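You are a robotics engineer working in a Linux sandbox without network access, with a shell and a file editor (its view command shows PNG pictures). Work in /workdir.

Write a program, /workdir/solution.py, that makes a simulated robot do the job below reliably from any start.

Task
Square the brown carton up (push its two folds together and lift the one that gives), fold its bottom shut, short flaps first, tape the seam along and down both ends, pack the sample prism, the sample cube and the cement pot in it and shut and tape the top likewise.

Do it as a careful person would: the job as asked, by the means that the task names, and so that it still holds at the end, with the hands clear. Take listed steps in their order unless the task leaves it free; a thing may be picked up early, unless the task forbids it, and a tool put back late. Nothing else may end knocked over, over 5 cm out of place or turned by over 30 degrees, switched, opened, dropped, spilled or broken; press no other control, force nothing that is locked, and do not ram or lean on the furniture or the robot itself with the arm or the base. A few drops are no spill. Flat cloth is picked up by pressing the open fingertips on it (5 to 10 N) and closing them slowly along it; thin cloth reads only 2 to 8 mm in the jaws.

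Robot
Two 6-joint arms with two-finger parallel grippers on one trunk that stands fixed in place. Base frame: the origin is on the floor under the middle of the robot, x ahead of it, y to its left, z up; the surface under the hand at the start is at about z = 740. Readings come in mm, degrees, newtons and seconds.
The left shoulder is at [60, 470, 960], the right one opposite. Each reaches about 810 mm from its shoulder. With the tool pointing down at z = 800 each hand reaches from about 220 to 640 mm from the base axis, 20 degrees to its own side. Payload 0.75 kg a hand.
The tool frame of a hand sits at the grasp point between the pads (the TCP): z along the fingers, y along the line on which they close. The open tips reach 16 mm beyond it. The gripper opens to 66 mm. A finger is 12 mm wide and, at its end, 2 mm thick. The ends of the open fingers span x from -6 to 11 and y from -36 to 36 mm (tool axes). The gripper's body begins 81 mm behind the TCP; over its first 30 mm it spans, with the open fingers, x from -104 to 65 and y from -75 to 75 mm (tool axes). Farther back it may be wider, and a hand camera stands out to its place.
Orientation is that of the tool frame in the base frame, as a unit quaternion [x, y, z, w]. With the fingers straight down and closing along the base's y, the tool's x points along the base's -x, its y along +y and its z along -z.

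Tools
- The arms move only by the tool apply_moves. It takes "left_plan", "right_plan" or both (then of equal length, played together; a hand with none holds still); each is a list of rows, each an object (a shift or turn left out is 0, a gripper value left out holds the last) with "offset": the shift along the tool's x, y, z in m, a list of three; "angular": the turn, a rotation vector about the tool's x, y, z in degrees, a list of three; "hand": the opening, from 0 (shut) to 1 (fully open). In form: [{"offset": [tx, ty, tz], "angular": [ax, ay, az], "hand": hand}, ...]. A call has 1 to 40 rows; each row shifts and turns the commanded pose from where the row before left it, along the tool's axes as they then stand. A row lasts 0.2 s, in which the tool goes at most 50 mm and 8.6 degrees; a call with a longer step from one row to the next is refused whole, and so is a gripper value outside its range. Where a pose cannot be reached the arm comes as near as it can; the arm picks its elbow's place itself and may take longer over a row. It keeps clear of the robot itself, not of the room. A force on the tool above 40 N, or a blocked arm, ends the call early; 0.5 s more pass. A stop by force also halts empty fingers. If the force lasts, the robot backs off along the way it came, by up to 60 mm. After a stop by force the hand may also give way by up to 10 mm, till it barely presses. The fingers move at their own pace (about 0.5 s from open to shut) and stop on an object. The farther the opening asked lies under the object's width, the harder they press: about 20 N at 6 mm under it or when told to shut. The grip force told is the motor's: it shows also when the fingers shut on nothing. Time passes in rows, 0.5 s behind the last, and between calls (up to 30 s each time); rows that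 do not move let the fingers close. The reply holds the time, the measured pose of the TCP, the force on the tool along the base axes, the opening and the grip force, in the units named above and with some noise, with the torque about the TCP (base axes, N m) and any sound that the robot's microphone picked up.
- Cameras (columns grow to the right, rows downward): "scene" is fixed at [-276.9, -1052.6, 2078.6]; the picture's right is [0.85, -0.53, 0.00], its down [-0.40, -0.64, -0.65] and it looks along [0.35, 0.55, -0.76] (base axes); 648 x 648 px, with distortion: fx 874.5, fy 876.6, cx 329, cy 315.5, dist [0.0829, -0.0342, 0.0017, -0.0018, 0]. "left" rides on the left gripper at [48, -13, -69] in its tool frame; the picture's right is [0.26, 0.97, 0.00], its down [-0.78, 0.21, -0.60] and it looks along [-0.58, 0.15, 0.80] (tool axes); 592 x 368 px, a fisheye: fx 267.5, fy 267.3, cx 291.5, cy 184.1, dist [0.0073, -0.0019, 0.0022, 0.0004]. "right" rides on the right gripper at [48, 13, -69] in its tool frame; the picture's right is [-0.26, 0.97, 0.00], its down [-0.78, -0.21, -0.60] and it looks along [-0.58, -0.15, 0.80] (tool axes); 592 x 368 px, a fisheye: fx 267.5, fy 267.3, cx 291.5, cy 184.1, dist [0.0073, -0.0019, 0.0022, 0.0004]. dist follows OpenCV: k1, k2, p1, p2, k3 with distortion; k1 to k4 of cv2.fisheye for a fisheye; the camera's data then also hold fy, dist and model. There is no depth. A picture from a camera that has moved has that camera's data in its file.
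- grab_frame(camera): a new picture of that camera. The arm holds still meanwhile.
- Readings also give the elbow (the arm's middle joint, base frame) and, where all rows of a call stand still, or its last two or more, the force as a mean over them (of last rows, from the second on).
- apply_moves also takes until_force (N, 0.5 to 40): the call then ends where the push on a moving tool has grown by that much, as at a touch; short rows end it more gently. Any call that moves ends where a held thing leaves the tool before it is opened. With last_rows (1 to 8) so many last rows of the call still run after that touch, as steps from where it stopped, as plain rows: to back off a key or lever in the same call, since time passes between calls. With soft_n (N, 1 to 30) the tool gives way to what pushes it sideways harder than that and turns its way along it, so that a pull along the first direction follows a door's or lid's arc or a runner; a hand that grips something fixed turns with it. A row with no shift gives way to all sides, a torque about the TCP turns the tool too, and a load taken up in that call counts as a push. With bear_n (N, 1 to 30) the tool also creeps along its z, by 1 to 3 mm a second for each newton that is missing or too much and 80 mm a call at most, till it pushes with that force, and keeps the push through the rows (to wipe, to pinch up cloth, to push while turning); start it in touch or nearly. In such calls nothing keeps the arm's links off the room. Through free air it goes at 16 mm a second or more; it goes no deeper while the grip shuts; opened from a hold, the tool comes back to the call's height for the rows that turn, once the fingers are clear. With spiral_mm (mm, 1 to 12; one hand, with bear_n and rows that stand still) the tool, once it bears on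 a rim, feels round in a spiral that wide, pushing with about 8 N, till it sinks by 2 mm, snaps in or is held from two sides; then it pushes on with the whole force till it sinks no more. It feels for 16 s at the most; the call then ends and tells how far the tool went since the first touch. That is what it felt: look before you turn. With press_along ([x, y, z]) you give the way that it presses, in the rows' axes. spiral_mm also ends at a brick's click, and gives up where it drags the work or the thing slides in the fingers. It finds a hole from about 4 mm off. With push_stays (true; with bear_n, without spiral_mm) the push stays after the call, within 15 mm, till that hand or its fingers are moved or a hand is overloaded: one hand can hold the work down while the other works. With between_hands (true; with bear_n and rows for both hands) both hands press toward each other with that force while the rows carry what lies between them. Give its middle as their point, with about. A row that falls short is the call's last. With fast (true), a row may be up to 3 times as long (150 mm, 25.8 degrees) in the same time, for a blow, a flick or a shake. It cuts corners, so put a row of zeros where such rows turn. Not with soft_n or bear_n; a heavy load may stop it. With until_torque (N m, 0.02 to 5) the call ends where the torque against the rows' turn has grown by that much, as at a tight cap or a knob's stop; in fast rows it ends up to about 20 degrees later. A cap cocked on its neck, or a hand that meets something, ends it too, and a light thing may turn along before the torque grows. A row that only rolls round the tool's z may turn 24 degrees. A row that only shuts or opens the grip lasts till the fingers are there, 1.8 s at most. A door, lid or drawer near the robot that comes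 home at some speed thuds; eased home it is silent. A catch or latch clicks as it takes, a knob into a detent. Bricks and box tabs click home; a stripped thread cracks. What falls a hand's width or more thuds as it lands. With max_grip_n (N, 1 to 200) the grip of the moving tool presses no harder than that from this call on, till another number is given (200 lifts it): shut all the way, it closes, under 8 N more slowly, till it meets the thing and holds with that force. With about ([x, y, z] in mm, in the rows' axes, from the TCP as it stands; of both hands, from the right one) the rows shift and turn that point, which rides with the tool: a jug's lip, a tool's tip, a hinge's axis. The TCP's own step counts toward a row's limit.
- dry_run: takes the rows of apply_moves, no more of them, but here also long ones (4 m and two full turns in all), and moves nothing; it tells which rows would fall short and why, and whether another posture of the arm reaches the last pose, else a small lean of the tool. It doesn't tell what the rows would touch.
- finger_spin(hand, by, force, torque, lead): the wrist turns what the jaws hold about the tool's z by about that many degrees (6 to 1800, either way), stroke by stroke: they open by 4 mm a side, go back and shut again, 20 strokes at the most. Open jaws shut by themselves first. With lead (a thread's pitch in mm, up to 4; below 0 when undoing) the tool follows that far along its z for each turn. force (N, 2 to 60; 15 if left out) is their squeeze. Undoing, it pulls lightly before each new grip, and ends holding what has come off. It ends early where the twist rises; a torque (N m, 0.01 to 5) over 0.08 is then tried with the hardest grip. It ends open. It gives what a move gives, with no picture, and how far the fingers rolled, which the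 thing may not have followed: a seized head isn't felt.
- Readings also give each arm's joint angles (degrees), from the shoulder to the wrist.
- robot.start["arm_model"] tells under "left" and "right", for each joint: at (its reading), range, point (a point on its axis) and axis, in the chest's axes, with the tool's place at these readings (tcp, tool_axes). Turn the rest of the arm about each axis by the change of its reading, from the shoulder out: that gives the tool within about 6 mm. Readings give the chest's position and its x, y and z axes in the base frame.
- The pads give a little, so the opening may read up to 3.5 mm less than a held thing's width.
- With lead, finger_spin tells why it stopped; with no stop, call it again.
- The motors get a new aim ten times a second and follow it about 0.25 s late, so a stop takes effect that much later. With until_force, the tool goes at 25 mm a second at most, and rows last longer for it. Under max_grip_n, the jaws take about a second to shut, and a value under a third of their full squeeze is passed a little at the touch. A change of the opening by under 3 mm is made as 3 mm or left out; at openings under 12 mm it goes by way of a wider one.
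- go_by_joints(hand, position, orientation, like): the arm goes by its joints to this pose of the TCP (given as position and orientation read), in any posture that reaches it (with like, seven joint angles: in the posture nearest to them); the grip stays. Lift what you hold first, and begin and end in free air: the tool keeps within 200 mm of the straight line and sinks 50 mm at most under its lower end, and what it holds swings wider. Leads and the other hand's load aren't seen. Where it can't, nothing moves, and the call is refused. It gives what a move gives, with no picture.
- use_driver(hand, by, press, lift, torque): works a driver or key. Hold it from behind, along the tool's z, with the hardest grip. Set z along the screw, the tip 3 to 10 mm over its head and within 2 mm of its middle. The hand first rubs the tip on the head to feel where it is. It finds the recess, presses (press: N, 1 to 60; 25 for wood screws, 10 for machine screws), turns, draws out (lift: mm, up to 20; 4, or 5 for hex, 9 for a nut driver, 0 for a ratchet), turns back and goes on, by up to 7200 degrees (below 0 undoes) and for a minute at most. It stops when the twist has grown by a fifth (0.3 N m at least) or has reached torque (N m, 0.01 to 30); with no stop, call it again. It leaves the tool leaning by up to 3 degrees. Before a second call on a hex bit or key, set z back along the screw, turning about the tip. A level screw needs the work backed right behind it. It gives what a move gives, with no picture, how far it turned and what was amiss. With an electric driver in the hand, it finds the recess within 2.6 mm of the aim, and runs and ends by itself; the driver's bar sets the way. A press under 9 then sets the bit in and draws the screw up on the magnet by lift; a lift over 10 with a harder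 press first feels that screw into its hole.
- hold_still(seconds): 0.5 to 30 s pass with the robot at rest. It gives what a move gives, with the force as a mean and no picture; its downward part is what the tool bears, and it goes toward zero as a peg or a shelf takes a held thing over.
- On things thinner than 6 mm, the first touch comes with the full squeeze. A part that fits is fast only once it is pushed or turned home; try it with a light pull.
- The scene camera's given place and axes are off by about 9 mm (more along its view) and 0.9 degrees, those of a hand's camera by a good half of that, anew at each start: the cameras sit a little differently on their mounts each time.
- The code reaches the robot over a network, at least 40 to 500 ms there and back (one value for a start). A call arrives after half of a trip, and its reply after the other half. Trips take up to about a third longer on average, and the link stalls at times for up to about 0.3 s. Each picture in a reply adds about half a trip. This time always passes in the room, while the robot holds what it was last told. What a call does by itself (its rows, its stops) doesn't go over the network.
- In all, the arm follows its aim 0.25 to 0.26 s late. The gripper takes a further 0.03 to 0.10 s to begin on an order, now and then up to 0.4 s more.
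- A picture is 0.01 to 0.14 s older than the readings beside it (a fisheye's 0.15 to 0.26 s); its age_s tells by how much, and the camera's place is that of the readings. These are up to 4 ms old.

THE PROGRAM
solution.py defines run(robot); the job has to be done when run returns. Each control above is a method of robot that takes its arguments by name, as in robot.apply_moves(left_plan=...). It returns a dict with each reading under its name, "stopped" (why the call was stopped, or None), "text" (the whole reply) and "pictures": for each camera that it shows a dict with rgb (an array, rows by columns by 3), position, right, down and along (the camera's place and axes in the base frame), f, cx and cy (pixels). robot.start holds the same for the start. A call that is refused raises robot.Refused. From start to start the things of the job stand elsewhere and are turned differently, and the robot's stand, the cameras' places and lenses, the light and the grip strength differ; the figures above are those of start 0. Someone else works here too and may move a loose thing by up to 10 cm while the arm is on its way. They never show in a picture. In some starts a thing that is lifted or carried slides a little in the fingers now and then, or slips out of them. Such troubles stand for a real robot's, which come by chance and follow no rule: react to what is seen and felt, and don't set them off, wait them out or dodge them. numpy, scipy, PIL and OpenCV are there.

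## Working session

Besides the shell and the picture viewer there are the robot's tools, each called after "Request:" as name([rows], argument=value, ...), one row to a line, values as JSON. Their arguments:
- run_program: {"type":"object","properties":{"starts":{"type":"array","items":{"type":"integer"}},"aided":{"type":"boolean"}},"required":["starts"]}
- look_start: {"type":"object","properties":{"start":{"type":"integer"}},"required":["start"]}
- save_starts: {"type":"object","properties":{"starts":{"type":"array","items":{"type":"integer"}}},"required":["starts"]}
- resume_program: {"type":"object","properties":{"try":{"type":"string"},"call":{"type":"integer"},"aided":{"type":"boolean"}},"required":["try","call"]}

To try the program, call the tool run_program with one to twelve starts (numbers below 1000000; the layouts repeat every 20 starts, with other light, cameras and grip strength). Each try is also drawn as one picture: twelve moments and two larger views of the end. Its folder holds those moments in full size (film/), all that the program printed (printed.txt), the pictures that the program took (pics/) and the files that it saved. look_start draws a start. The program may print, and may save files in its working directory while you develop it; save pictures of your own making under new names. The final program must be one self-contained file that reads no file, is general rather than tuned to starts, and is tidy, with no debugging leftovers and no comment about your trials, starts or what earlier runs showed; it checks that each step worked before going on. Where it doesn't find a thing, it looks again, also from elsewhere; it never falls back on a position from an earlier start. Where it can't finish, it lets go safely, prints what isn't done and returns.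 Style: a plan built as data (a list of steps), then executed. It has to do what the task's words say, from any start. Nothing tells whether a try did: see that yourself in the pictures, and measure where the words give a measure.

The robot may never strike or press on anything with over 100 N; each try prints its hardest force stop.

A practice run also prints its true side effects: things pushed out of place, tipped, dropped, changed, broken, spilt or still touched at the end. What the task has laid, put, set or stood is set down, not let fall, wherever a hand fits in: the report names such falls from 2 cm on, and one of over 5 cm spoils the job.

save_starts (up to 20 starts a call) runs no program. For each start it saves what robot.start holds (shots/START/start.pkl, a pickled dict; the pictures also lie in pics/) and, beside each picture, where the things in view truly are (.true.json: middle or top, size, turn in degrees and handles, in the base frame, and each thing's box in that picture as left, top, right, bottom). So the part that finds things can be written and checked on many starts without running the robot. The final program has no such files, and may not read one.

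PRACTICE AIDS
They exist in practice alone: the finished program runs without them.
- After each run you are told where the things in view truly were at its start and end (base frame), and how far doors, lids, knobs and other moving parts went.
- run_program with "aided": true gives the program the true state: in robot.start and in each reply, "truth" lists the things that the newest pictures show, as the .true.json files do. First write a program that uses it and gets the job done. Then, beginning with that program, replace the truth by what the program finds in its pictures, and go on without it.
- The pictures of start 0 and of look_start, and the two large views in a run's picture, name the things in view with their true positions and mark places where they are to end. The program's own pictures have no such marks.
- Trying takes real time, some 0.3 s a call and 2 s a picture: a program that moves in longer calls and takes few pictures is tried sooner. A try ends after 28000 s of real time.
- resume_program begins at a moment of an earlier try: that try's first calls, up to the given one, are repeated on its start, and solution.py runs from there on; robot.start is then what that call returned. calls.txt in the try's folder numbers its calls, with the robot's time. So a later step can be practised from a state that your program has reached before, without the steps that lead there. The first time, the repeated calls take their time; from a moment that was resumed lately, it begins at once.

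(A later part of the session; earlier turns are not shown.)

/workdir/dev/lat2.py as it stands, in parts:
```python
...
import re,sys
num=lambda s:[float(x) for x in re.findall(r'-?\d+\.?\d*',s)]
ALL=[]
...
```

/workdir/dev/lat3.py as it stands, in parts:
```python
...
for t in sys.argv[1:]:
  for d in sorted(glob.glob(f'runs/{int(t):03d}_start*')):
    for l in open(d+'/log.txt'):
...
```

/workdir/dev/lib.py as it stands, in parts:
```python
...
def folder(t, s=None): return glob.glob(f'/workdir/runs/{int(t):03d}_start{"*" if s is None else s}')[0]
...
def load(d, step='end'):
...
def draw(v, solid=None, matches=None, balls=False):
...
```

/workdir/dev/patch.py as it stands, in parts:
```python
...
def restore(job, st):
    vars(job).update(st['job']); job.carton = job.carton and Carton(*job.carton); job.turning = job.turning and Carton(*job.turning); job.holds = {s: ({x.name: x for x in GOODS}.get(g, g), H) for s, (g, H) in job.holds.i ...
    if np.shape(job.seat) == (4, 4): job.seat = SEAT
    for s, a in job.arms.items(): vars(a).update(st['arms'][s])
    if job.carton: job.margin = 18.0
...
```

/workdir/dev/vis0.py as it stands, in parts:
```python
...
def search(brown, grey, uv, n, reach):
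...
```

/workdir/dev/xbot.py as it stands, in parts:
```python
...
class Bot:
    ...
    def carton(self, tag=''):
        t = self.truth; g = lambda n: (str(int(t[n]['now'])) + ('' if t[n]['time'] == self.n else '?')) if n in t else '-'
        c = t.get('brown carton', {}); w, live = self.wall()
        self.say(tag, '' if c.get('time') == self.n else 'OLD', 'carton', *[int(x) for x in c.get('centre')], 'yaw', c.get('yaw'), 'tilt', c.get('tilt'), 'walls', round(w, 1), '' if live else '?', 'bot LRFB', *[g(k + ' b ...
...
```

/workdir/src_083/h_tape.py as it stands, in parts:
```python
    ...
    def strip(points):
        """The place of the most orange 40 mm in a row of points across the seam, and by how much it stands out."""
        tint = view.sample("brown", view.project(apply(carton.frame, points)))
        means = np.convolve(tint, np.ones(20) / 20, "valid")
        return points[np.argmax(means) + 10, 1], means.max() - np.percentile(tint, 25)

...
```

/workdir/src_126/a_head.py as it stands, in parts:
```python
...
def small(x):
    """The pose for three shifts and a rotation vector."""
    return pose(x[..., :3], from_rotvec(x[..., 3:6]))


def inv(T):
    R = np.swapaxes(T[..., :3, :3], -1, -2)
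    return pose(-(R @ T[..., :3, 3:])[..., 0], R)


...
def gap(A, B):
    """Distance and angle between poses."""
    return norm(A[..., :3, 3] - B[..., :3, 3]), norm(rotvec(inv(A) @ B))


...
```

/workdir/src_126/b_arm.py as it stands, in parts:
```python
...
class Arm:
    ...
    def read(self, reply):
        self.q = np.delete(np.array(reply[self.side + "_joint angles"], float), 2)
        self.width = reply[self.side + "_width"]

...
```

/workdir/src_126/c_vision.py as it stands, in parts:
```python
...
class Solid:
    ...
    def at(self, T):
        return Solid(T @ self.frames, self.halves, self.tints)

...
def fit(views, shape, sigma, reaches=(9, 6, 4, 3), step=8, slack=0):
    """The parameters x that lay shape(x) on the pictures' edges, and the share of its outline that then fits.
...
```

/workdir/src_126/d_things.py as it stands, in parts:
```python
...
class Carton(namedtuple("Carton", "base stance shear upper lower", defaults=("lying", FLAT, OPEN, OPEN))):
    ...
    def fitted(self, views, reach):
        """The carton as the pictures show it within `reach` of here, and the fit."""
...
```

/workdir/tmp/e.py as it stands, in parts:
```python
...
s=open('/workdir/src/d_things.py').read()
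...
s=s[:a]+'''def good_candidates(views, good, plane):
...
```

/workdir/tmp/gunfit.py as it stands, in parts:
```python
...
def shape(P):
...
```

Request:
run_program(starts=[103], aided=true)

```text
start 103: the program ran to its end; ended at 2176 s after 1379 calls; force stops 0; side effects: sp gun is still touched; picture: runs/127_start103/film.png
truly, at the start (base frame, mm): brown carton middle [285.0, -77.0, 742.0], turned -86.0 degrees; sample prism middle [542.0, 85.0, 760.0], turned -36.0 degrees; brown carton inside top [236.0, -81.0, 828.0], turned -86.0 degrees; sample cube middle [298.0, 110.0, 765.0], turned -45.0 degrees; cement pot middle [366.0, 203.0, 763.0], turned 167.0 degrees; brown carton back top flap middle [395.0, -241.0, 752.0], turned to 0.0 degrees (shut 90.0, open 0.0); brown carton back wall middle [296.0, -247.0, 752.0], turned to 178.0 degrees (shut 90.0, open 0.0); brown carton front top flap middle [384.0, -71.0, 742.0], turned to 0.0 degrees (shut 90.0, open 0.0); brown carton left top flap middle [378.0, -36.0, 749.0], turned to 0.0 degrees (shut 90.0, open 0.0); brown carton left wall middle [283.0, -42.0, 749.0], turned to 2.0 degrees (shut 90.0, open 0.0); brown carton back bottom flap middle [198.0, -253.0, 752.0], turned to 0.0 degrees (shut 90.0, open 0.0); brown carton front bottom flap middle [187.0, -84.0, 742.0], turned to 0.0 degrees (shut 90.0, open 0.0); brown carton left bottom flap middle [188.0, -49.0, 749.0], turned to 0.0 degrees (shut 90.0, open 0.0); leaflet middle [769.0, -230.0, 873.0], turned -92.0 degrees; blue tape gun middle [443.0, -558.0, 769.0], turned 18.0 degrees
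truly, at the end (base frame, mm): brown carton middle [229.0, -131.0, 881.0], turned -94.0 degrees; sample prism middle [473.0, 180.0, 760.0], turned 55.0 degrees; brown carton inside top [316.0, -136.0, 931.0], turned -94.0 degrees; sample cube middle [536.0, 118.0, 765.0], turned -36.0 degrees; cement pot middle [370.0, 271.0, 763.0], turned 138.0 degrees; brown carton front bottom flap middle [272.0, -133.0, 937.0], turned to 90.3 degrees (shut 90.0, open 0.0); blue tape gun middle [274.0, -391.0, 1027.0], turned 83.0 degrees; brown carton left bottom flap middle [319.0, -61.0, 933.0], turned to 90.5 degrees (shut 90.0, open 0.0); brown carton back bottom flap middle [359.0, -146.0, 938.0], turned to 88.5 degrees (shut 90.0, open 0.0); brown carton right bottom flap middle [312.0, -218.0, 933.0], turned to 90.1 degrees (shut 90.0, open 0.0); brown carton left wall middle [324.0, -18.0, 881.0], turned to 87.7 degrees (shut 90.0, open 0.0); brown carton back wall middle [402.0, -149.0, 881.0], turned to 92.3 degrees (shut 90.0, open 0.0); brown carton right wall middle [307.0, -261.0, 881.0], turned to 87.7 degrees (shut 90.0, open 0.0); brown carton front top flap middle [230.0, -131.0, 783.0], turned to 1.1 degrees (shut 90.0, open 0.0); brown carton left top flap middle [324.0, -18.0, 787.0], turned to 0.0 degrees (shut 90.0, open 0.0); brown carton right top flap middle [307.0, -261.0, 787.0], turned to -0.0 degrees (shut 90.0, open 0.0)
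truly, parts that move: brown carton back top flap turns from 90 (shut) to 0 (open) degrees: 0 at the start, -3.7 to 1.7 on the way, 1.4 at the end; brown carton back wall turns from 90 (shut) to 0 (open) degrees: 178 at the start, 46.3 to 178 on the way, 92.3 at the end; brown carton front top flap turns from 90 (shut) to 0 (open) degrees: 0 at the start, 0 to 7.7 on the way, 1.1 at the end; brown carton left top flap turns from 90 (shut) to 0 (open) degrees: 0 at the start, 0 to 0 on the way, 0 at the end; brown carton left wall turns from 90 (shut) to 0 (open) degrees: 2 at the start, 2 to 133.7 on the way, 87.7 at the end; brown carton back bottom flap turns from 90 (shut) to 0 (open) degrees: 0 at the start, 0 to 90.3 on the way, 88.5 at the end; brown carton front bottom flap turns from 90 (shut) to 0 (open) degrees: 0 at the start, -1 to 90.3 on the way, 90.3 at the end; brown carton left bottom flap turns from 90 (shut) to 0 (open) degrees: 0 at the start, 0 to 159.1 on the way, 90.5 at the end
make room: the cement pot is not where it was
tape bottom: the tape has not gone on in one strip
tape bottom: the tape has not gone on in one strip
shut bottom: the carton does not stay in its place
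```

```bash
cd /workdir; cp final_126.py solution.py; grep -n "=====\|TROUBLE" runs/127_start103/log.txt | cut -c1-140 | tail -28; grep "roll (" runs/127_start103/log.txt | awk 'NR>=18 && NR<=42' | cut -c1-250
```

```text
1:[0] ===== calibrate clock 0 cpu 0
26:[136] ===== survey clock 217 cpu 19
51:[184] ===== make room clock 290 cpu 35
68:[247] TROUBLE the cement pot is not where it was
69:[247] ===== make room clock 389 cpu 37
110:[378] ===== open clock 590 cpu 46
137:[450] ===== square clock 699 cpu 58
156:[479] ===== stand clock 765 cpu 74
162:[512] ===== centre bottom clock 837 cpu 77
163:[512] ===== shut bottom clock 837 cpu 77
216:[582] ===== take gun clock 945 cpu 83
222:[611] ===== tape bottom clock 997 cpu 86
365:[804] TROUBLE the tape has not gone on in one strip
366:[804] ===== centre bottom clock 1269 cpu 138
391:[828] ===== shut bottom clock 1323 cpu 157
396:[840] ===== take gun clock 1358 cpu 159
404:[874] ===== tape bottom clock 1415 cpu 162
556:[1080] TROUBLE the tape has not gone on in one strip
557:[1080] ===== centre bottom clock 1694 cpu 212
582:[1104] ===== shut bottom clock 1748 cpu 232
595:[1128] TROUBLE the carton does not stay in its place
596:[1128] ===== centre bottom clock 1795 cpu 240
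620:[1143] ===== shut bottom clock 1817 cpu 262
627:[1157] ===== take gun clock 1859 cpu 265
633:[1184] ===== tape bottom clock 1907 cpu 268
775:[1370] ===== gun back clock 2176 cpu 323
[699]   roll (-40, 67, -62, 1, 10, 6.3) sw 16.0/16.7 rk 5.8 at [-41.  -2.  66.] pitch -62 true [-39.  -7.  69.] ['rip', 'rip'] cent [235.0, -125.0, 881.0] yaw -93.0 tilt 90 90 90
[703]   roll (0, 67, -60, 1, 10, 6.3) sw 16.2/16.8 rk 6.0 at [ 0. -3. 66.] pitch -60 true [ 0. -7. 69.] ['rip', 'rip', 'rip'] cent [235.0, -125.0, 881.0] yaw -93.0 tilt 90 90 90
[707]   roll (40, 67, -58, 1, 9, 6.3) sw 16.4/16.7 rk 6.0 at [41. -0. 66.] pitch -58 true [42. -5. 68.] ['rip', 'rip', 'rip', 'rip'] cent [235.0, -125.0, 881.0] yaw -93.0 tilt 90 90 90
[711]   roll (75, 68, -52, 0.5, 7, 6.3) sw 16.7/17.2 rk 6.1 at [75. -3. 67.] pitch -52 true [75. -7. 69.] ['rip', 'rip', 'rip', 'rip', 'rip', 'rip'] cent [235.0, -125.0, 881.0] yaw -93.0 tilt 90 90 90
[715]   roll (100, 68, -45, 0.5, 5.5, 6.3) sw 14.9/15.5 rk -1.9 at [136.   4.  43.] pitch -55 true [138.  -0.  44.] ['rip', 'rip', 'rip', 'rip', 'rip', 'rip'] cent [235.0, -125.0, 881.0] yaw -93.0 tilt 90 90 90
[719]   roll (112, 68, -38, 0.5, 4.5, 6) sw 14.8/15.8 rk -1.9 at [144.  -2.  41.] pitch -47 true [147.  -7.  42.] ['rip', 'rip', 'rip', 'rip', 'rip', 'rip'] cent [235.0, -125.0, 881.0] yaw -93.0 tilt 90 90 90
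[723]   roll (114, 69, -35, 0, 3, 4) sw 15.1/16.1 rk -1.8 at [135.  -4.  49.] pitch -42 true [139.  -9.  49.] [] cent [235.0, -125.0, 881.0] yaw -93.0 tilt 90 90 90
[727]   roll (116, 69, -35, 0, 1.5, 1) sw 15.2/15.4 rk -1.8 at [126.  -2.  59.] pitch -39 true [128.  -4.  58.] [] cent [235.0, -125.0, 881.0] yaw -93.0 tilt 90 90 90
[731]   roll (120, 72, -35, 0, 0, -1.5) sw 15.2/15.7 rk -1.8 at [121.  -1.  70.] pitch -36 true [124.  -4.  69.] [] cent [235.0, -125.0, 881.0] yaw -93.0 tilt 90 90 90
[735]   roll (139, 68, -35) sw 15.2/15.8 rk -1.8 at [137.   1.  71.] pitch -35 true [140.  -2.  71.] [] cent [235.0, -125.0, 881.0] yaw -93.0 tilt 90 90 90
[739]   roll (141, 48, -35) sw 15.2/16.3 rk -1.8 at [141.  -0.  49.] pitch -35 true [144.  -4.  48.] [] cent [235.0, -125.0, 881.0] yaw -93.0 tilt 90 90 90
[743]   roll (135.5, 46, -35, -2.5, 0, -3.5, -2) sw 15.3/15.6 rk -1.8 at [128.  -3.  53.] pitch -33 true [131.  -5.  53.] [] cent [235.0, -125.0, 881.0] yaw -93.0 tilt 90 90 89
[747]   roll (135.5, 46, -35, -4.5, 0, -6, -4) sw 15.9/15.8 rk -1.9 at [117. -11.  65.] pitch -30 true [120. -12.  63.] [] cent [235.0, -125.0, 881.0] yaw -93.0 tilt 90 90 89
[751]   roll (141, 42, -35) sw 15.5/16.1 rk -1.9 at [139.   3.  43.] pitch -35 true [142.  -0.  42.] [] cent [235.0, -125.0, 881.0] yaw -93.0 tilt 90 90 89
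[755]   roll (135.5, 40, -35, -2.5, 0, -3.5, -2) sw 15.5/15.9 rk -1.9 at [127.  -4.  47.] pitch -33 true [130.  -6.  46.] [] cent [235.0, -125.0, 881.0] yaw -93.0 tilt 90 90 89
[759]   roll (135.5, 40, -35, -4.5, 0, -6, -4) sw 15.5/16.0 rk -1.9 at [115.  -9.  58.] pitch -30 true [118. -11.  56.] [] cent [235.0, -125.0, 881.0] yaw -93.0 tilt 90 90 89
[763]   roll (141, 36, -35) sw 15.2/16.2 rk -1.9 at [140.   2.  36.] pitch -35 true [143.  -2.  35.] [] cent [235.0, -125.0, 881.0] yaw -93.0 tilt 90 90 89
[767]   roll (135.5, 34, -35, -2.5, 0, -3.5, -2) sw 15.3/16.2 rk -1.9 at [127.  -4.  41.] pitch -33 true [130.  -7.  41.] [] cent [235.0, -125.0, 881.0] yaw -93.0 tilt 90 90 89
[771]   roll (135.5, 34, -35, -4.5, 0, -6, -4) sw 15.5/15.8 rk -1.9 at [116. -10.  51.] pitch -30 true [118. -12.  51.] [] cent [235.0, -125.0, 881.0] yaw -93.0 tilt 90 90 89
[775]   roll (135.5, 36, -35, -5.5, 0, -6.3, -4) sw 15.8/16.5 rk -1.9 at [114. -12.  54.] pitch -29 true [116. -15.  53.] [] cent [235.0, -125.0, 881.0] yaw -93.0 tilt 90 90 89
[779]   roll (135.5, 26, -35, -5.5, 0, -6.3, -4) sw 15.6/16.1 rk -1.9 at [115.  -5.  45.] pitch -30 true [117.  -7.  44.] [] cent [235.0, -125.0, 881.0] yaw -93.0 tilt 90 90 89
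[783]   roll (135.5, 15, -35, -5.5, 0, -6.3, -4) sw 15.3/16.1 rk -1.9 at [115.  -3.  33.] pitch -30 true [119.  -7.  32.] [] cent [235.0, -125.0, 881.0] yaw -93.0 tilt 90 90 89
[787]   roll (135.5, 4, -35, -5.5, 0, -6.3, -4) sw 15.6/15.8 rk -1.9 at [114.  -6.  22.] pitch -30 true [118.  -8.  21.] [] cent [235.0, -125.0, 881.0] yaw -93.0 tilt 90 90 89
[791]   roll (135.5, 4, -42, -3.2, 0, -6.3, -4) sw 15.3/16.0 rk -2.0 at [116.  -3.  20.] pitch -37 true [119.  -7.  19.] [] cent [235.0, -125.0, 881.0] yaw -93.0 tilt 90 90 89
[795]   roll (135.5, 4, -50, -3.2, 0, -6.3, -4) sw 15.2/15.8 rk -2.1 at [113.  -4.  19.] pitch -44 true [115.  -7.  19.] [] cent [235.0, -125.0, 881.0] yaw -93.0 tilt 90 90 89
```

```bash
cd /workdir; awk 'NR>=205 && NR<=300' runs/127_start103/log.txt | grep -v "hold pivot" | cut -c1-235 | sed 's/tilt 90.*//' | tail -32; grep -n "def truth_roller" -A14 dev/patch.py | cut -c1-260
```

```text
[667]   unseen 2 111 0.27
[667]   roll (-135.5, 66, -66, 0.5, 0, 2) sw 17.3/17.1 rk 0.1 at [-129.    8.   62.] pitch -68 true [-131.    4.   65.] [] cent [233.0, -125.0, 881.0] yaw -93.0 
[671]   unseen 2 125 0.37
[671]   roll (-122, 74, -63) sw 17.1/17.7 rk 0.1 at [-124.   -0.   72.] pitch -63 true [-123.   -6.   74.] [] cent [233.0, -125.0, 881.0] yaw -93.0 
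[675]   unseen 2 97 0.3
[675]   roll (-108, 72, -62) sw 17.2/17.5 rk 0.0 at [-109.    0.   73.] pitch -62 true [-107.   -5.   75.] [] cent [233.0, -125.0, 881.0] yaw -93.0 
[676]   ! {'heard': 'rip'}
[679]   unseen 2 96 0.3
[679]   roll (-108, 68, -62, 0.7, 5, 0.7) sw 17.4/17.7 rk 0.0 at [-104.    0.   66.] pitch -63 true [-103.   -4.   69.] ['rip'] cent [233.0, -125.0, 881.0] yaw -93.0 
[680]   ! {'heard': 'rip'}
[683]   unseen 2 79 0.27
[683]   roll (-104, 68, -62, 1, 8, 3.3) sw 16.9/17.1 rk 2.7 at [-100.   -0.   66.] pitch -63 true [-97.  -4.  68.] ['rip', 'rip'] cent [233.0, -125.0, 881.0] yaw -93.0 
[687]   unseen 2 79 0.29
[687]   roll (-88, 68, -62, 1, 10, 5.5) sw 16.4/16.9 rk 5.9 at [-90.  -1.  66.] pitch -62 true [-90.  -6.  69.] ['rip', 'rip'] cent [232.0, -125.0, 881.0] yaw -93.0 
[688]   ! {'heard': 'rip'}
[691]   unseen 2 69 0.23
[691]   roll (-68, 68, -63, 1, 10, 6.3) sw 16.5/16.4 rk 6.0 at [-66.  -3.  66.] pitch -63 true [-65.  -7.  68.] ['rip', 'rip', 'rip'] cent [232.0, -125.0, 881.0] yaw -93.0 
[695]   carton bottom up [ 320.05 -156.58] -97.39 shear 88.0 [90 90 90 90] (18, 'l', 78, 0.68) front wall [ 234. -142.  882.] | true cent [234.0, -125.0, 881.0] yaw -93.0 
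[695]   carton bottom up [ 320.05 -156.58] -97.39 shear 88.0 [90 90 90 90] (130, 'l', 78, 0.68) front wall [ 234. -142.  882.] | true cent [234.0, -125.0, 881.0] yaw -93.0 
[696]   ! {'heard': 'rip, rip'}
[699]   unseen 2 68 0.27
[699]   roll (-40, 67, -62, 1, 10, 6.3) sw 16.0/16.7 rk 5.8 at [-41.  -2.  66.] pitch -62 true [-39.  -7.  69.] ['rip', 'rip'] cent [235.0, -125.0, 881.0] yaw -93.0 
[700]   ! {'heard': 'rip'}
[703]   unseen 2 80 0.28
[703]   roll (0, 67, -60, 1, 10, 6.3) sw 16.2/16.8 rk 6.0 at [ 0. -3. 66.] pitch -60 true [ 0. -7. 69.] ['rip', 'rip', 'rip'] cent [235.0, -125.0, 881.0] yaw -93.0 
[704]   ! {'heard': 'rip'}
[707]   unseen 2 81 0.36
[707]   roll (40, 67, -58, 1, 9, 6.3) sw 16.4/16.7 rk 6.0 at [41. -0. 66.] pitch -58 true [42. -5. 68.] ['rip', 'rip', 'rip', 'rip'] cent [235.0, -125.0, 881.0] yaw -93.0 
[708]   ! {'heard': 'rip, rip'}
[711]   unseen 2 80 0.29
[711]   roll (75, 68, -52, 0.5, 7, 6.3) sw 16.7/17.2 rk 6.1 at [75. -3. 67.] pitch -52 true [75. -7. 69.] ['rip', 'rip', 'rip', 'rip', 'rip', 'rip'] cent [235.0, -125.0, 881.0] yaw -93.0 
[715]   unseen 2 93 0.27
72:def truth_roller(job, w):
73-    G = job.right.tool() @ job.holds['right'][1]; p = apply(inv(job.carton.frame) @ G, ROLLER); H = job.holds['right'][1]
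74-    t = true('blue tape gun'); c = true('inside top'); C = level(*c['centre'][:2], job.carton.frame[2, 3], (c['yaw'] + 180) % 180 - 180) if c else job.carton.frame
75-    q = t and apply(inv(C) @ job.right.tool() @ true_hold(job), ROLLER)
76-    log('  roll', tuple(round(float(x), 1) if x % 1 else int(x) for x in w), f'sw {job.seat[0]:.1f}/{atand(true_hold(job)[0, 0], true_hold(job)[2, 0]):.1f} rk {job.seat[1]:.1f}' if t else '', 'at', np.round(p), 'pitch', round(atand(G[2, 0], -G[:3, 0] @ job.
```

```bash
cd /workdir; cat > dev/glance.py <<'EOF'
"""glance.py TRY... : the carton's error before and after the mid-seam glance, and the roller's place on the end wall"""
import sys,glob,re
import numpy as np
num=lambda s:[float(x) for x in re.findall(r'-?\d+\.?\d*',s)]
for t in sys.argv[1:]:
  for d in sorted(glob.glob(f'runs/{int(t):03d}_start*')):
    try: L=open(d+'/log.txt').read().split('\n')
    except OSError: continue
    prior=None; out=None; intape=False
    for l in L:
        if '=====' in l: intape='===== tape' in l; end=l.split()[3][0] if intape else ''; out=''; seen=False
        m=re.search(r'carton (?:bottom up|upright) \[.*?\] (\S+) shear.*\((\d+), \'(\w*)\', (\d+), ([\d.]+)\) front wall \[(.*?)\] \| true cent \[(.*?)\] yaw (\S+)',l)
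        if m:
            b,tr=np.array(num(m[6])[:2]),np.array(num(m[7])[:2])
            if not intape: 
                if m[2]=='18' and (prior is None or prior[3]!=l.split()[0]): prior=(b,float(m[1]),tr,l.split()[0])
            elif not seen:
                seen=True; out=f'{d[5:8]}:{d[14:]}{end} moved {tr-prior[2]} pre {prior[0]-tr} post {b-tr} {float(m[1])-float(m[8]):.0f} ({m[4]},{m[5]})'
        m=re.search(r'roll \(135.5, (\d+), -35, -([45]).5.* rk (\S+) at \[(.*?)\]',l)
        if m and intape and (m[2]=='4' or m[1]=='26'):
            e=num(m[4]); out+=f' |{e[0]:.0f},{e[2]:.0f},{float(m[3]):.0f}'
            if m[1]=='26': print(re.sub(r'\.|(?<=\[) +','',re.sub(' +',' ',out)).replace(',0',',.'))
EOF
python3 dev/glance.py 118 120 127
```

```text
118:62b moved [3 -1] pre [-7 6] post [-4 5] -0 (158,.93) |139,41,-6 |142,26,-7
118:62t moved [-1 0] pre [-3 3] post [-4 1] 0 (126,.89) |136,45,-6 |137,25,-7
118:63b moved [-2 -1] pre [5 0] post [5 0] -2 (131,.9) |136,44,-7 |136,26,-7
118:63b moved [2 -1] pre [0 -1] post [2 0] -0 (123,.93) |138,41,-7 |136,25,-7
118:63t moved [-1 -1] pre [3 -1] post [3 -1] -0 (81,.88) |138,43,-7 |138,22,-7
118:65b moved [2 -1] pre [-5 4] post [-2 2] 0 (91,.95) |135,44,-6 |135,27,-6
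118:65t moved [0 0] pre [-4 2] post [-3 2] 1 (77,.88) |136,43,-6 |136,23,-6
118:67b moved [1 -1] pre [8 0] post [10 0] -0 (111,.9) |135,45,-6 |135,27,-6
118:67t moved [0 0] pre [9 1] post [9 2] -0 (89,.78) |139,43,-6 |139,24,-6
118:71b moved [1 0] pre [-1 0] post [1 -5] -0 (127,.98) |133,46,-6 |133,28,-6
118:71t moved [0 -1] pre [0 -2] post [1 -2] -1 (104,10) |138,43,-6 |137,22,-6
118:82b moved [0 0] pre [-3 5] post [-1 3] 1 (110,.98) |134,45,-6 |135,29,-6
118:82t moved [0 -1] pre [-3 7] post [-4 4] -0 (75,.88) |136,46,-6 |136,26,-6
118:83b moved [1 0] pre [-1 1] post [0 1] -1 (167,.96) |136,43,-6 |135,26,-6
118:83t moved [0 -1] pre [1 -1] post [0 -2] -0 (137,10) |137,42,-7 |136,24,-7
118:91b moved [0 -1] pre [1 -3] post [2 -3] -0 (141,.96) |138,43,-6 |137,26,-6
118:91t moved [0 -1] pre [1 -5] post [1 -6] -1 (116,.97) |138,41,-6 |138,23,-6
120:79b moved [2 0] pre [-3 3] post [-1 3] -0 (161,.99) |134,46,-5 |134,29,-5
120:79t moved [0 0] pre [-2 2] post [-3 1] -0 (120,.99) |133,48,-5 |133,28,-5
120:81b moved [1 0] pre [-7 5] post [-6 6] 0 (167,.91) |135,44,-6 |135,28,-6
120:81t moved [-1 1] pre [-6 3] post [-6 4] -0 (143,10) |134,46,-6 |135,26,-6
120:86b moved [3 -2] pre [-3 1] post [1 -3] 1 (68,.93) |133,45,-7 |133,27,-7
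120:86t moved [0 -1] pre [0 -1] post [1 0] -0 (57,.88) |137,44,-6 |137,25,-7
120:87b moved [1 -1] pre [7 1] post [8 0] -0 (117,.98) |133,46,-6 |134,30,-6
120:87t moved [0 -1] pre [8 0] post [7 1] -1 (76,.92) |137,45,-6 |138,26,-6
120:88b moved [1 -1] pre [0 0] post [1 -1] 0 (106,.95) |138,42,-6 |137,25,-6
120:88t moved [-2 0] pre [3 -2] post [0 -3] -0 (82,.88) |137,44,-6 |137,23,-7
120:89b moved [1 0] pre [1 3] post [1 2] 1 (155,.92) |136,44,-6 |135,28,-6
120:89t moved [-1 0] pre [2 2] post [2 2] 1 (136,.96) |134,40,-6 |134,26,-6
120:90b moved [1 0] pre [1 4] post [2 4] -0 (159,.99) |136,45,-6 |135,28,-6
120:90t moved [0 0] pre [0 3] post [0 3] -0 (126,.96) |136,45,-6 |136,26,-6
120:92b moved [1 -1] pre [-3 -2] post [-1 -3] -0 (166,.97) |135,44,-6 |135,27,-6
120:92t moved [0 -1] pre [-1 -3] post [-1 -5] -0 (145,.9) |134,45,-6 |134,25,-6
120:93b moved [0 -1] pre [-1 3] post [0 0] 1 (120,.95) |137,45,-6 |135,29,-6
120:93t moved [0 0] pre [-2 2] post [-3 2] 0 (89,.85) |137,43,-6 |137,25,-6
120:94b moved [2 -1] pre [1 5] post [3 3] 1 (159,10) |136,44,-6 |136,27,-6
120:94t moved [0 0] pre [2 3] post [1 2] 0 (130,.98) |135,47,-6 |135,27,-7
120:95b moved [0 -2] pre [5 3] post [6 2] 0 (130,.98) |136,45,-6 |135,30,-6
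120:95t moved [-1 0] pre [6 4] post [6 4] 1 (75,.93) |136,44,-6 |137,26,-6
127:103b moved [1 0] pre [0 1] post [0 -17] -4 (78,.68) |117,65,-2 |115,58,-2 |116,51,-2 |115,45,-2
127:103b moved [-6 -4] pre [7 -21] post [2 -25] -5 (84,.71) |119,61,-3 |120,54,-3 |119,48,-3 |116,42,-3
127:103b moved [-1 0] pre [-3 9] post [1 -23] -5 (85,.75) |118,65,-2 |119,56,-2 |123,44,-4 |121,39,-4
```

```bash
cd /workdir; grep "agreement" runs/127_start103/log.txt | cut -c1-420; python3 - <<'EOF'
import re,numpy as np
num=lambda s:[float(x) for x in re.findall(r'-?\d+\.?\d*',s)]
last=None
for l in open('runs/127_start103/log.txt'):
    if '=====' in l: print(l.split('clock')[0].strip()); continue
    m=re.search(r'carton (?:bottom up|upright) \[.*?\] (\S+) shear (\S+).*\((\d+), \'(\w*)\', (\d+), ([\d.]+)\) front wall \[(.*?)\] \| true cent \[(.*?)\] yaw (\S+)',l)
    if m and l.split()[0]!=last and int(l.split()[0][1:-1])>500:
        last=l.split()[0]; print('  ',last,m[4],np.array(num(m[7])[:2])-num(m[8])[:2],round(float(m[1])-float(m[9])),m[5],m[6])
EOF
```

```text
[136] agreement 0.86 0.98 25 errors [ 0.2   0.34 -0.35 -0.3  -1.72 -1.48 -1.75  1.   -0.23 -0.52  0.46 -0.01 -0.7   1.93 -4.24 -0.19 -0.58  0.09] [-0.75  0.32  0.24  1.28  0.15 -3.28  1.43  0.87  3.74 -0.11 -0.3  -0.05  3.22 -2.98 -5.27  0.03 -0.37 -0.2 ] [  0.46 -52.   -55.6   -2.02   0.36   0.71  -3.27  -7.44  -2.76]
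[0] ===== calibrate
[136] ===== survey
[184] ===== make room
[247] ===== make room
[378] ===== open
[450] ===== square
[479] ===== stand
   [512] lr [1. 0.] -1 319 0.85
[512] ===== centre bottom
[512] ===== shut bottom
   [526] lr [-4. -7.] -3 88 0.56
   [552] lr [-4. 17.] -2 195 0.59
   [570] lr [-3. -3.] -3 92 0.68
   [582] r [1. 1.] 0 124 0.62
[582] ===== take gun
[611] ===== tape bottom
   [695] l [  0. -17.] -4 78 0.68
[804] ===== centre bottom
   [828] lr [2. 0.] 0 244 0.72
[828] ===== shut bottom
   [832] l [  1. -22.] -5 90 0.66
   [836] l [  1. -25.] -5 93 0.56
[840] ===== take gun
[874] ===== tape bottom
   [971] l [  2. -25.] -5 84 0.71
[1080] ===== centre bottom
   [1104] lr [2. 0.] 0 236 0.71
[1104] ===== shut bottom
   [1108] l [-4. 10.] -2 84 0.47
   [1112] l [-1.  5.] -3 151 0.66
   [1116] l [-5. 14.] -2 82 0.47
   [1120] l [-1.  5.] -3 140 0.62
   [1124] l [-5. 13.] -2 82 0.48
   [1128] l [-2.  4.] -3 146 0.64
[1128] ===== centre bottom
   [1143] lr [2. 0.] 0 250 0.72
[1143] ===== shut bottom
   [1147] l [-4. 10.] -2 84 0.49
   [1151] l [-1.  6.] -3 143 0.63
   [1155] l [-4.  9.] -2 76 0.52
[1157] ===== take gun
[1184] ===== tape bottom
   [1261] l [  1. -23.] -5 85 0.75
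[1370] ===== gun back
```

```bash
cd /workdir; sed -n '20,45p' dev/lib.py; cat > tmp/t.py <<'EOF'
exec(open('/workdir/dev/lib.py').read())
job,views=load(folder(127),'tape bottom')
job,views=load(folder(127),'take gun')
D=pickle.load(open(folder(127)+'/dev.pkl','rb'))
st=[s for s in D['states'] if s[0].startswith('tape bottom')][0]; restore(job,pickle.loads(st[2]))
vs=[v for v in views if 692<=v.n<=695]; print([(v.camera,v.n) for v in vs])
c0=job.carton; c,f=c0.fitted(vs,18); print(gap(c0.frame,c.frame),f.count,f.share)
ims=[]
for v in vs:
    for cc in (c0,c):
        im=draw(v,cc.solid); ims.append(cv2.resize(im,(592,368)) if im.shape[0]==368 else im[100:468,28:620])
cv2.imwrite('/workdir/tmp/s.png',np.vstack([np.hstack(ims[:2]),np.hstack(ims[2:])]))
EOF
python3 tmp/t.py
```

```text
    im = v.rgb[:, :, ::-1].copy()
    if solid is not None:
        for p in outline_in(v, solid, 5).uv: cv2.circle(im, tuple(np.round(p * 4).astype(int)), 3, (0, 255, 0), -1, cv2.LINE_AA, 2)
    if matches is not None:
        for p in matches.uv: cv2.circle(im, tuple(np.round(p).astype(int)), 1, (0, 0, 255), -1)
    if balls:
        g = grid(range(6, im.shape[1], 8), range(6, im.shape[0], 8)); s = v.sees(v.T[:3, 3] + v.rays(g) * 1500)
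        for p in g[~s]: cv2.circle(im, tuple(p.astype(int)), 1, (255, 0, 255), -1)
    cv2.putText(im, f'{v.n} {v.camera[0]}', (4, 16), 0, .5, (0, 255, 255), 1)
    return im
def montage(ims, cols=3, scale=1.0, name='s'):
    ims = [cv2.resize(i, None, fx=scale * min(1, 368 / i.shape[0] if i.shape[0] == 648 else 1), fy=scale * min(1, 368 / i.shape[0] if i.shape[0] == 648 else 1), interpolation=cv2.INTER_AREA) for i in ims]
    h, w = max(i.shape[0] for i in ims), max(i.shape[1] for i in ims); out = np.zeros((h * -(-len(ims) // cols), w * min(cols, len(ims)), 3), np.uint8)
    for k, i in enumerate(ims): out[k // cols * h:k // cols * h + i.shape[0], k % cols * w:k % cols * w + i.shape[1]] = i if i.ndim == 3 else i[..., None]
    cv2.imwrite(f'/workdir/tmp/{name}.png', out)
[('scene', 693), ('left', 695)]
(np.float64(25.303984131111797), np.float64(4.682428139175063)) 78 0.6842105263157895
```

View /workdir/tmp/s.png

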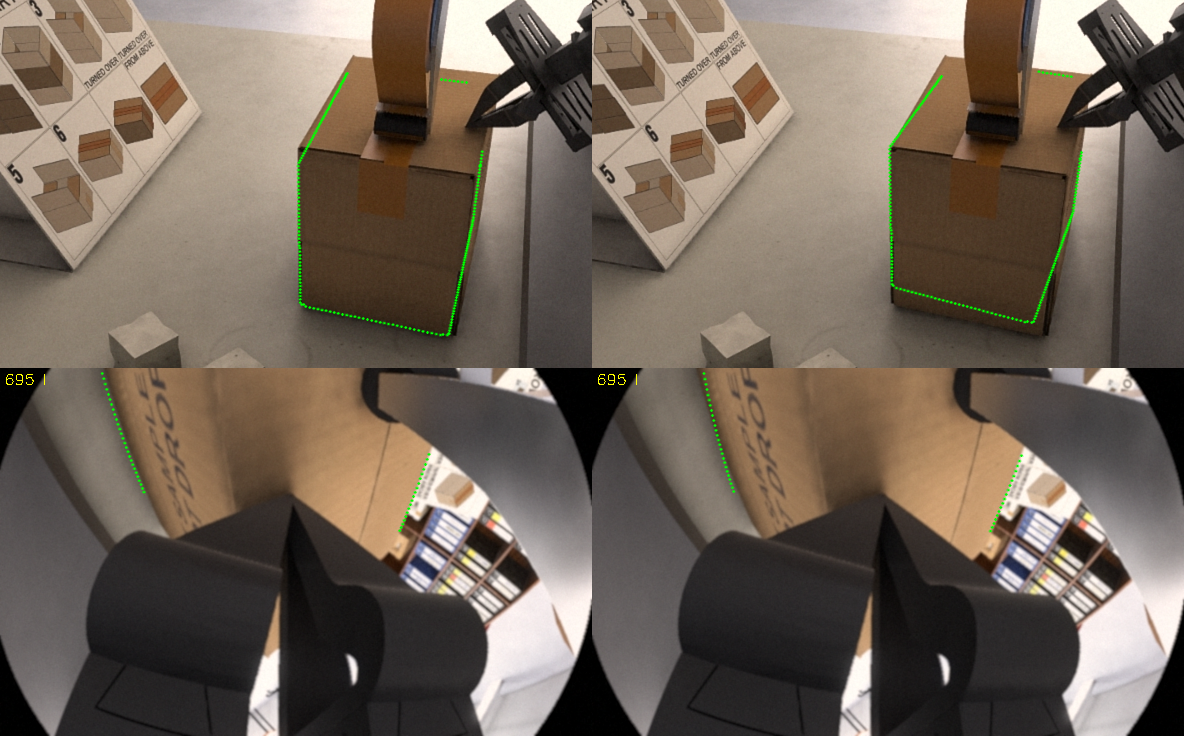

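```bash
cd /workdir; grep -n "^class Calibration" -A112 src/d_things.py; for f in runs/11[89]_*/log.txt runs/12[0-9]_*/log.txt; do grep -H "agreement" $f | sed 's/runs.//; s/.log.txt.*agreement//; s/errors.*\] \[/ [/' ; done | cut -c1-130
```

```text
238:class Calibration:
239-    """Finds the errors of arms and cameras, and the flat carton's pose, from sights of its outline."""
240-
241-    def __init__(self, rig, sheet):
242-        self.rig, self.guess, self.sheet, self.sights = rig, sheet, sheet, []
243-        self.x = np.zeros(45)
244-        self.sigma = np.r_[ERROR_SPREAD, ERROR_SPREAD, 9, 9, 14, 1, 1, 1, 40, 40, 6]
245-
246-    def add(self, view):
247-        """Takes a picture in, if the carton's outline is found in it."""
248-        solid = Carton(self.sheet).solid
249-        eye = pose(view.T[:3, 3], view.T[:3, :3])
250-        reach = 9 if view.fisheye else 2.5
251-        turns = grid(span(reach, reach / 10), span(reach, reach / 10), span(6, 3))
252-        moves = eye @ pose(NONE, from_rotvec(turns)) @ inv(eye)
253-        solid = solid.at(moves[sweep([view], solid, moves)])
254-        found = fit([view], lambda x: solid.at(eye @ small(x) @ inv(eye)), (15, 15, 15, 4, 4, 4), (14, 10, 6, 4, 3))
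255-        if found.share < 0.7 or found.count < 40:
256-            return False
257-        m = found.matches[0]
258-        self.sights.append((view, apply(inv(self.sheet), Carton(self.sheet).solid.points(m.box, m.local)), m))
259-        for scale in (20, 4, 1):
260-            self.x = robust_fit(self.misses, self.x, self.sigma, scale, 2)
261-        self.install(self.x)
262-        return True
263-
264-    def install(self, x):
265-        for arm, errors in zip(self.rig.arms.values(), (x[:18], x[18:36])):
266-            if not np.array_equal(errors, arm.errors):
267-                arm.set_errors(errors)
268-        self.rig.scene_shift, self.sheet = small(x[36:42]), nudged(self.guess, x[42:])
269-
270-    def update(self, view):
271-        """Gives a picture its camera's pose by the errors as now known."""
272-        arm = self.rig.arms.get(view.camera)
273-        view.T = arm.tool(view.q) @ arm.mount if arm else view.given @ self.rig.scene_shift
274-        return view
275-
276-    def misses(self, x):
277-        self.install(x)
278-        return np.concatenate([((self.update(view).project(apply(self.sheet, points)) - m.uv) * m.normal).sum(1)
279-                               for view, points, m in self.sights])
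280-
281-    def agreement(self):
282-        """For each picture, the share of its edge points that are in accord with the rest."""
283-        close = np.abs(self.misses(self.x)) < 2
284-        ends = np.cumsum([len(points) for _, points, _ in self.sights])
285-        return np.array([part.mean() for part in np.split(close, ends[:-1])])
286-
287-    def weed(self):
288-        """Leaves out the pictures that disagree with the rest; gives for each picture whether it was kept."""
289-        kept = self.agreement() > 0.75
290-        self.sights = list(itertools.compress(self.sights, kept))
291-        self.x = robust_fit(self.misses, self.x, self.sigma, 1, 4) if kept.any() else self.x
292-        self.install(self.x)
293-        return kept
294-
295-    def more_in_sight(self, scene):
296-        """Whether the arms now leave the scene camera a part of the outline that none of its pictures has shown."""
297-        solid, now = Carton(self.sheet).solid, copy(scene)
298-        now.hiding = np.vstack([arm.bulk(False) for arm in self.rig.arms.values()])
299-        line = outline_in(now, solid, 12)
300-        points = solid.points(line.box, line.local)
301-        for view, _, _ in self.sights:
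302-            points = points[~view.sees(points)] if view.camera == scene.camera else points
303-        return len(points) > 8
304-
305-    def postures(self, side):
306-        """Joint angles from which a hand sees the carton, each as unlike the earlier ones as can be."""
307-        middle = apply(self.sheet, (HALF_WIDE + 50 * SIGN[side], 0, 0))
308-        places = middle + grid(span(210, 70), span(280, 70), (200, 270, 340))
309-        places = places[(norm(places - middle) < 400) & (norm(places - middle) > 240)]
310-        q, _ = self.rig.viewpoints(side, middle, places, room=45)
311-        q = q[(np.abs(q[:, 3]) < 115) & (np.abs(q[:, 5]) < 150)]
312-        weights = vec(2, 2, 1.5, 1, 1, 0.6)
313-        novelty = norm((q - HOME) * weights)
314-        chosen = q[np.argmin(novelty)]
315-        while True:
316-            yield chosen
317-            novelty = np.minimum(novelty, norm((q - chosen) * weights))
318-            chosen = q[np.argmax(novelty)]
319-
320-
118_start62 0.95 1.0 25  [  4.63  -4.31   6.7   -0.22  -0.57  -0.38 -14.79  18.74  -1.26]
118_start63 0.69 0.98 24  [ 13.59  -1.48  -0.84   0.13   0.15   0.53 -17.65 -14.58   3.23]
118_start65 0.95 0.99 24  [ 4.43 -7.23 15.87  0.15 -0.08 -0.27 -0.59 -8.88 -0.31]
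118_start67 0.94 0.98 24  [-11.11  -4.23  -8.15  -0.27   0.37  -0.08   0.14   5.98   0.07]
118_start71 0.97 1.0 24  [ -8.2   -7.86  -4.31   0.63   0.81   0.37  -4.46 -24.38  -0.27]
118_start82 0.94 0.99 24  [  0.87   2.48 -11.36   0.26   0.27  -0.54 -25.18   2.84  -1.11]
118_start83 0.98 1.0 25  [ -0.15  -1.05   8.12  -0.76   0.14   1.04 -19.62  -9.19   3.3 ]
118_start91 0.97 1.0 25  [-5.83 -2.6   6.11  0.3   0.95  0.48 13.79 -2.12 -0.43]
120_start79 0.99 1.0 24  [-0.73  0.06 -9.47  0.44 -0.43  0.73 -4.67 12.89 -1.58]
120_start81 0.98 1.0 25  [-7.57 -6.68 -1.58 -0.38  0.65 -0.79  0.14 -5.18  1.16]
120_start86 0.97 0.99 24  [ 4.93  2.53  3.14  0.11 -0.09  0.86 -5.73 -4.83 -2.65]
120_start87 0.93 0.98 24  [-7.05 10.59 -8.65  0.56 -0.33 -0.43 16.35 -0.6   0.06]
120_start88 0.93 0.99 25  [  0.94   1.31  -6.25  -0.82   0.24   0.51  -6.43 -19.35  -2.84]
120_start89 0.99 1.0 24  [ 2.71 -8.48 10.49  0.94  0.03 -0.33  9.19 25.95 -0.98]
120_start90 0.96 1.0 25  [ 5.78 -3.03 11.27  0.43  0.13 -0.23  8.56  7.88  0.84]
120_start92 0.98 1.0 24  [ 3.66  3.21  5.97 -0.3   0.42  0.83 -1.84 -7.66  0.58]
120_start93 1.0 1.0 24  [  8.98  -1.34   0.35  -0.64   0.     0.33 -13.     9.15   0.26]
120_start94 0.99 1.0 24  [ 2.58 -2.01  8.02  0.37 -0.66 -0.46 -5.26  9.28  0.25]
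120_start95 0.96 1.0 25  [-3.83  3.98 -4.29  0.48  0.08 -1.13  8.49  6.48 -0.73]
120_start99 0.99 1.0 24  [ 0.02 -8.29  3.73  0.61  0.75  0.25 24.29 12.17 -1.63]
121_start79 0.99 1.0 24  [-0.94 -0.69 -8.21  0.45 -0.41  0.72 -3.82 14.12 -1.58]
121_start81 0.99 1.0 25  [-7.19 -6.12 -2.05 -0.38  0.72 -0.72  1.19 -6.32  1.06]
121_start91 0.89 0.99 25  [-5.26 -2.2   6.11  0.33  0.89  0.38 13.45 -1.95 -0.32]
121_start99 0.99 1.0 24  [-0.81 -8.36  3.85  0.61  0.81  0.3  24.57 12.2  -1.72]
127_start103 0.86 0.98 25  [  0.46 -52.   -55.6   -2.02   0.36   0.71  -3.27  -7.44  -2.76]
```

```bash
cd /workdir; grep -n "^def robust_fit" -A22 src/*.py | cut -d- -f3- ; cat > tmp/t.py <<'EOF'
exec(open('/workdir/dev/lib.py').read())
job,views=load(folder(127),'survey')
vs=[v for v in views if v.camera=='scene' and v.step=='calibrate']; print([v.n for v in vs])
ims=[]
for v in vs[:3]:
    v.T=v.given@job.scene_shift
    solid=job.carton.solid; eye=v.T
    f=fit([v], lambda x: solid.at(eye @ small(x) @ inv(eye)), (15, 15, 15, 4, 4, 4), (14, 10, 6, 4, 3)); print(v.n,np.round(f.x,1),f.count,f.share)
    im=draw(v,solid,f.matches[0]); ims.append(cv2.resize(im[230:560,300:648],None,fx=1.7,fy=1.7))
cv2.imwrite('/workdir/tmp/s.png',np.hstack(ims))
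EOF
python3 tmp/t.py
```

```text
src/a_head.py:153:def robust_fit(residuals, x, sigma, scale, rounds=3):
    """Gauss-Newton steps on Cauchy-weighted residuals, with each x held near 0 by its sigma."""
    for _ in range(rounds):
        r = residuals(x)
        J = np.column_stack([(residuals(x + 0.01 * e) - r) / 0.01 for e in np.eye(len(x))])
        w = 1 / (scale ** 2 + r ** 2)
        x = x - np.linalg.solve(J.T * w @ J + np.diag(sigma ** -2.0), J.T @ (w * r) + x / sigma ** 2)
    return x


[5, 25, 32, 136]
5 [ 3.   0.9 -0.2  0.1 -0.2  0. ] 63 0.9
25 [ 2.6 -1.1  2.   0.  -0.1  0.9] 27 0.8709677419354839
32 [-0.7  0.7  0.1  0.   0.   0. ] 108 0.9230769230769231
```

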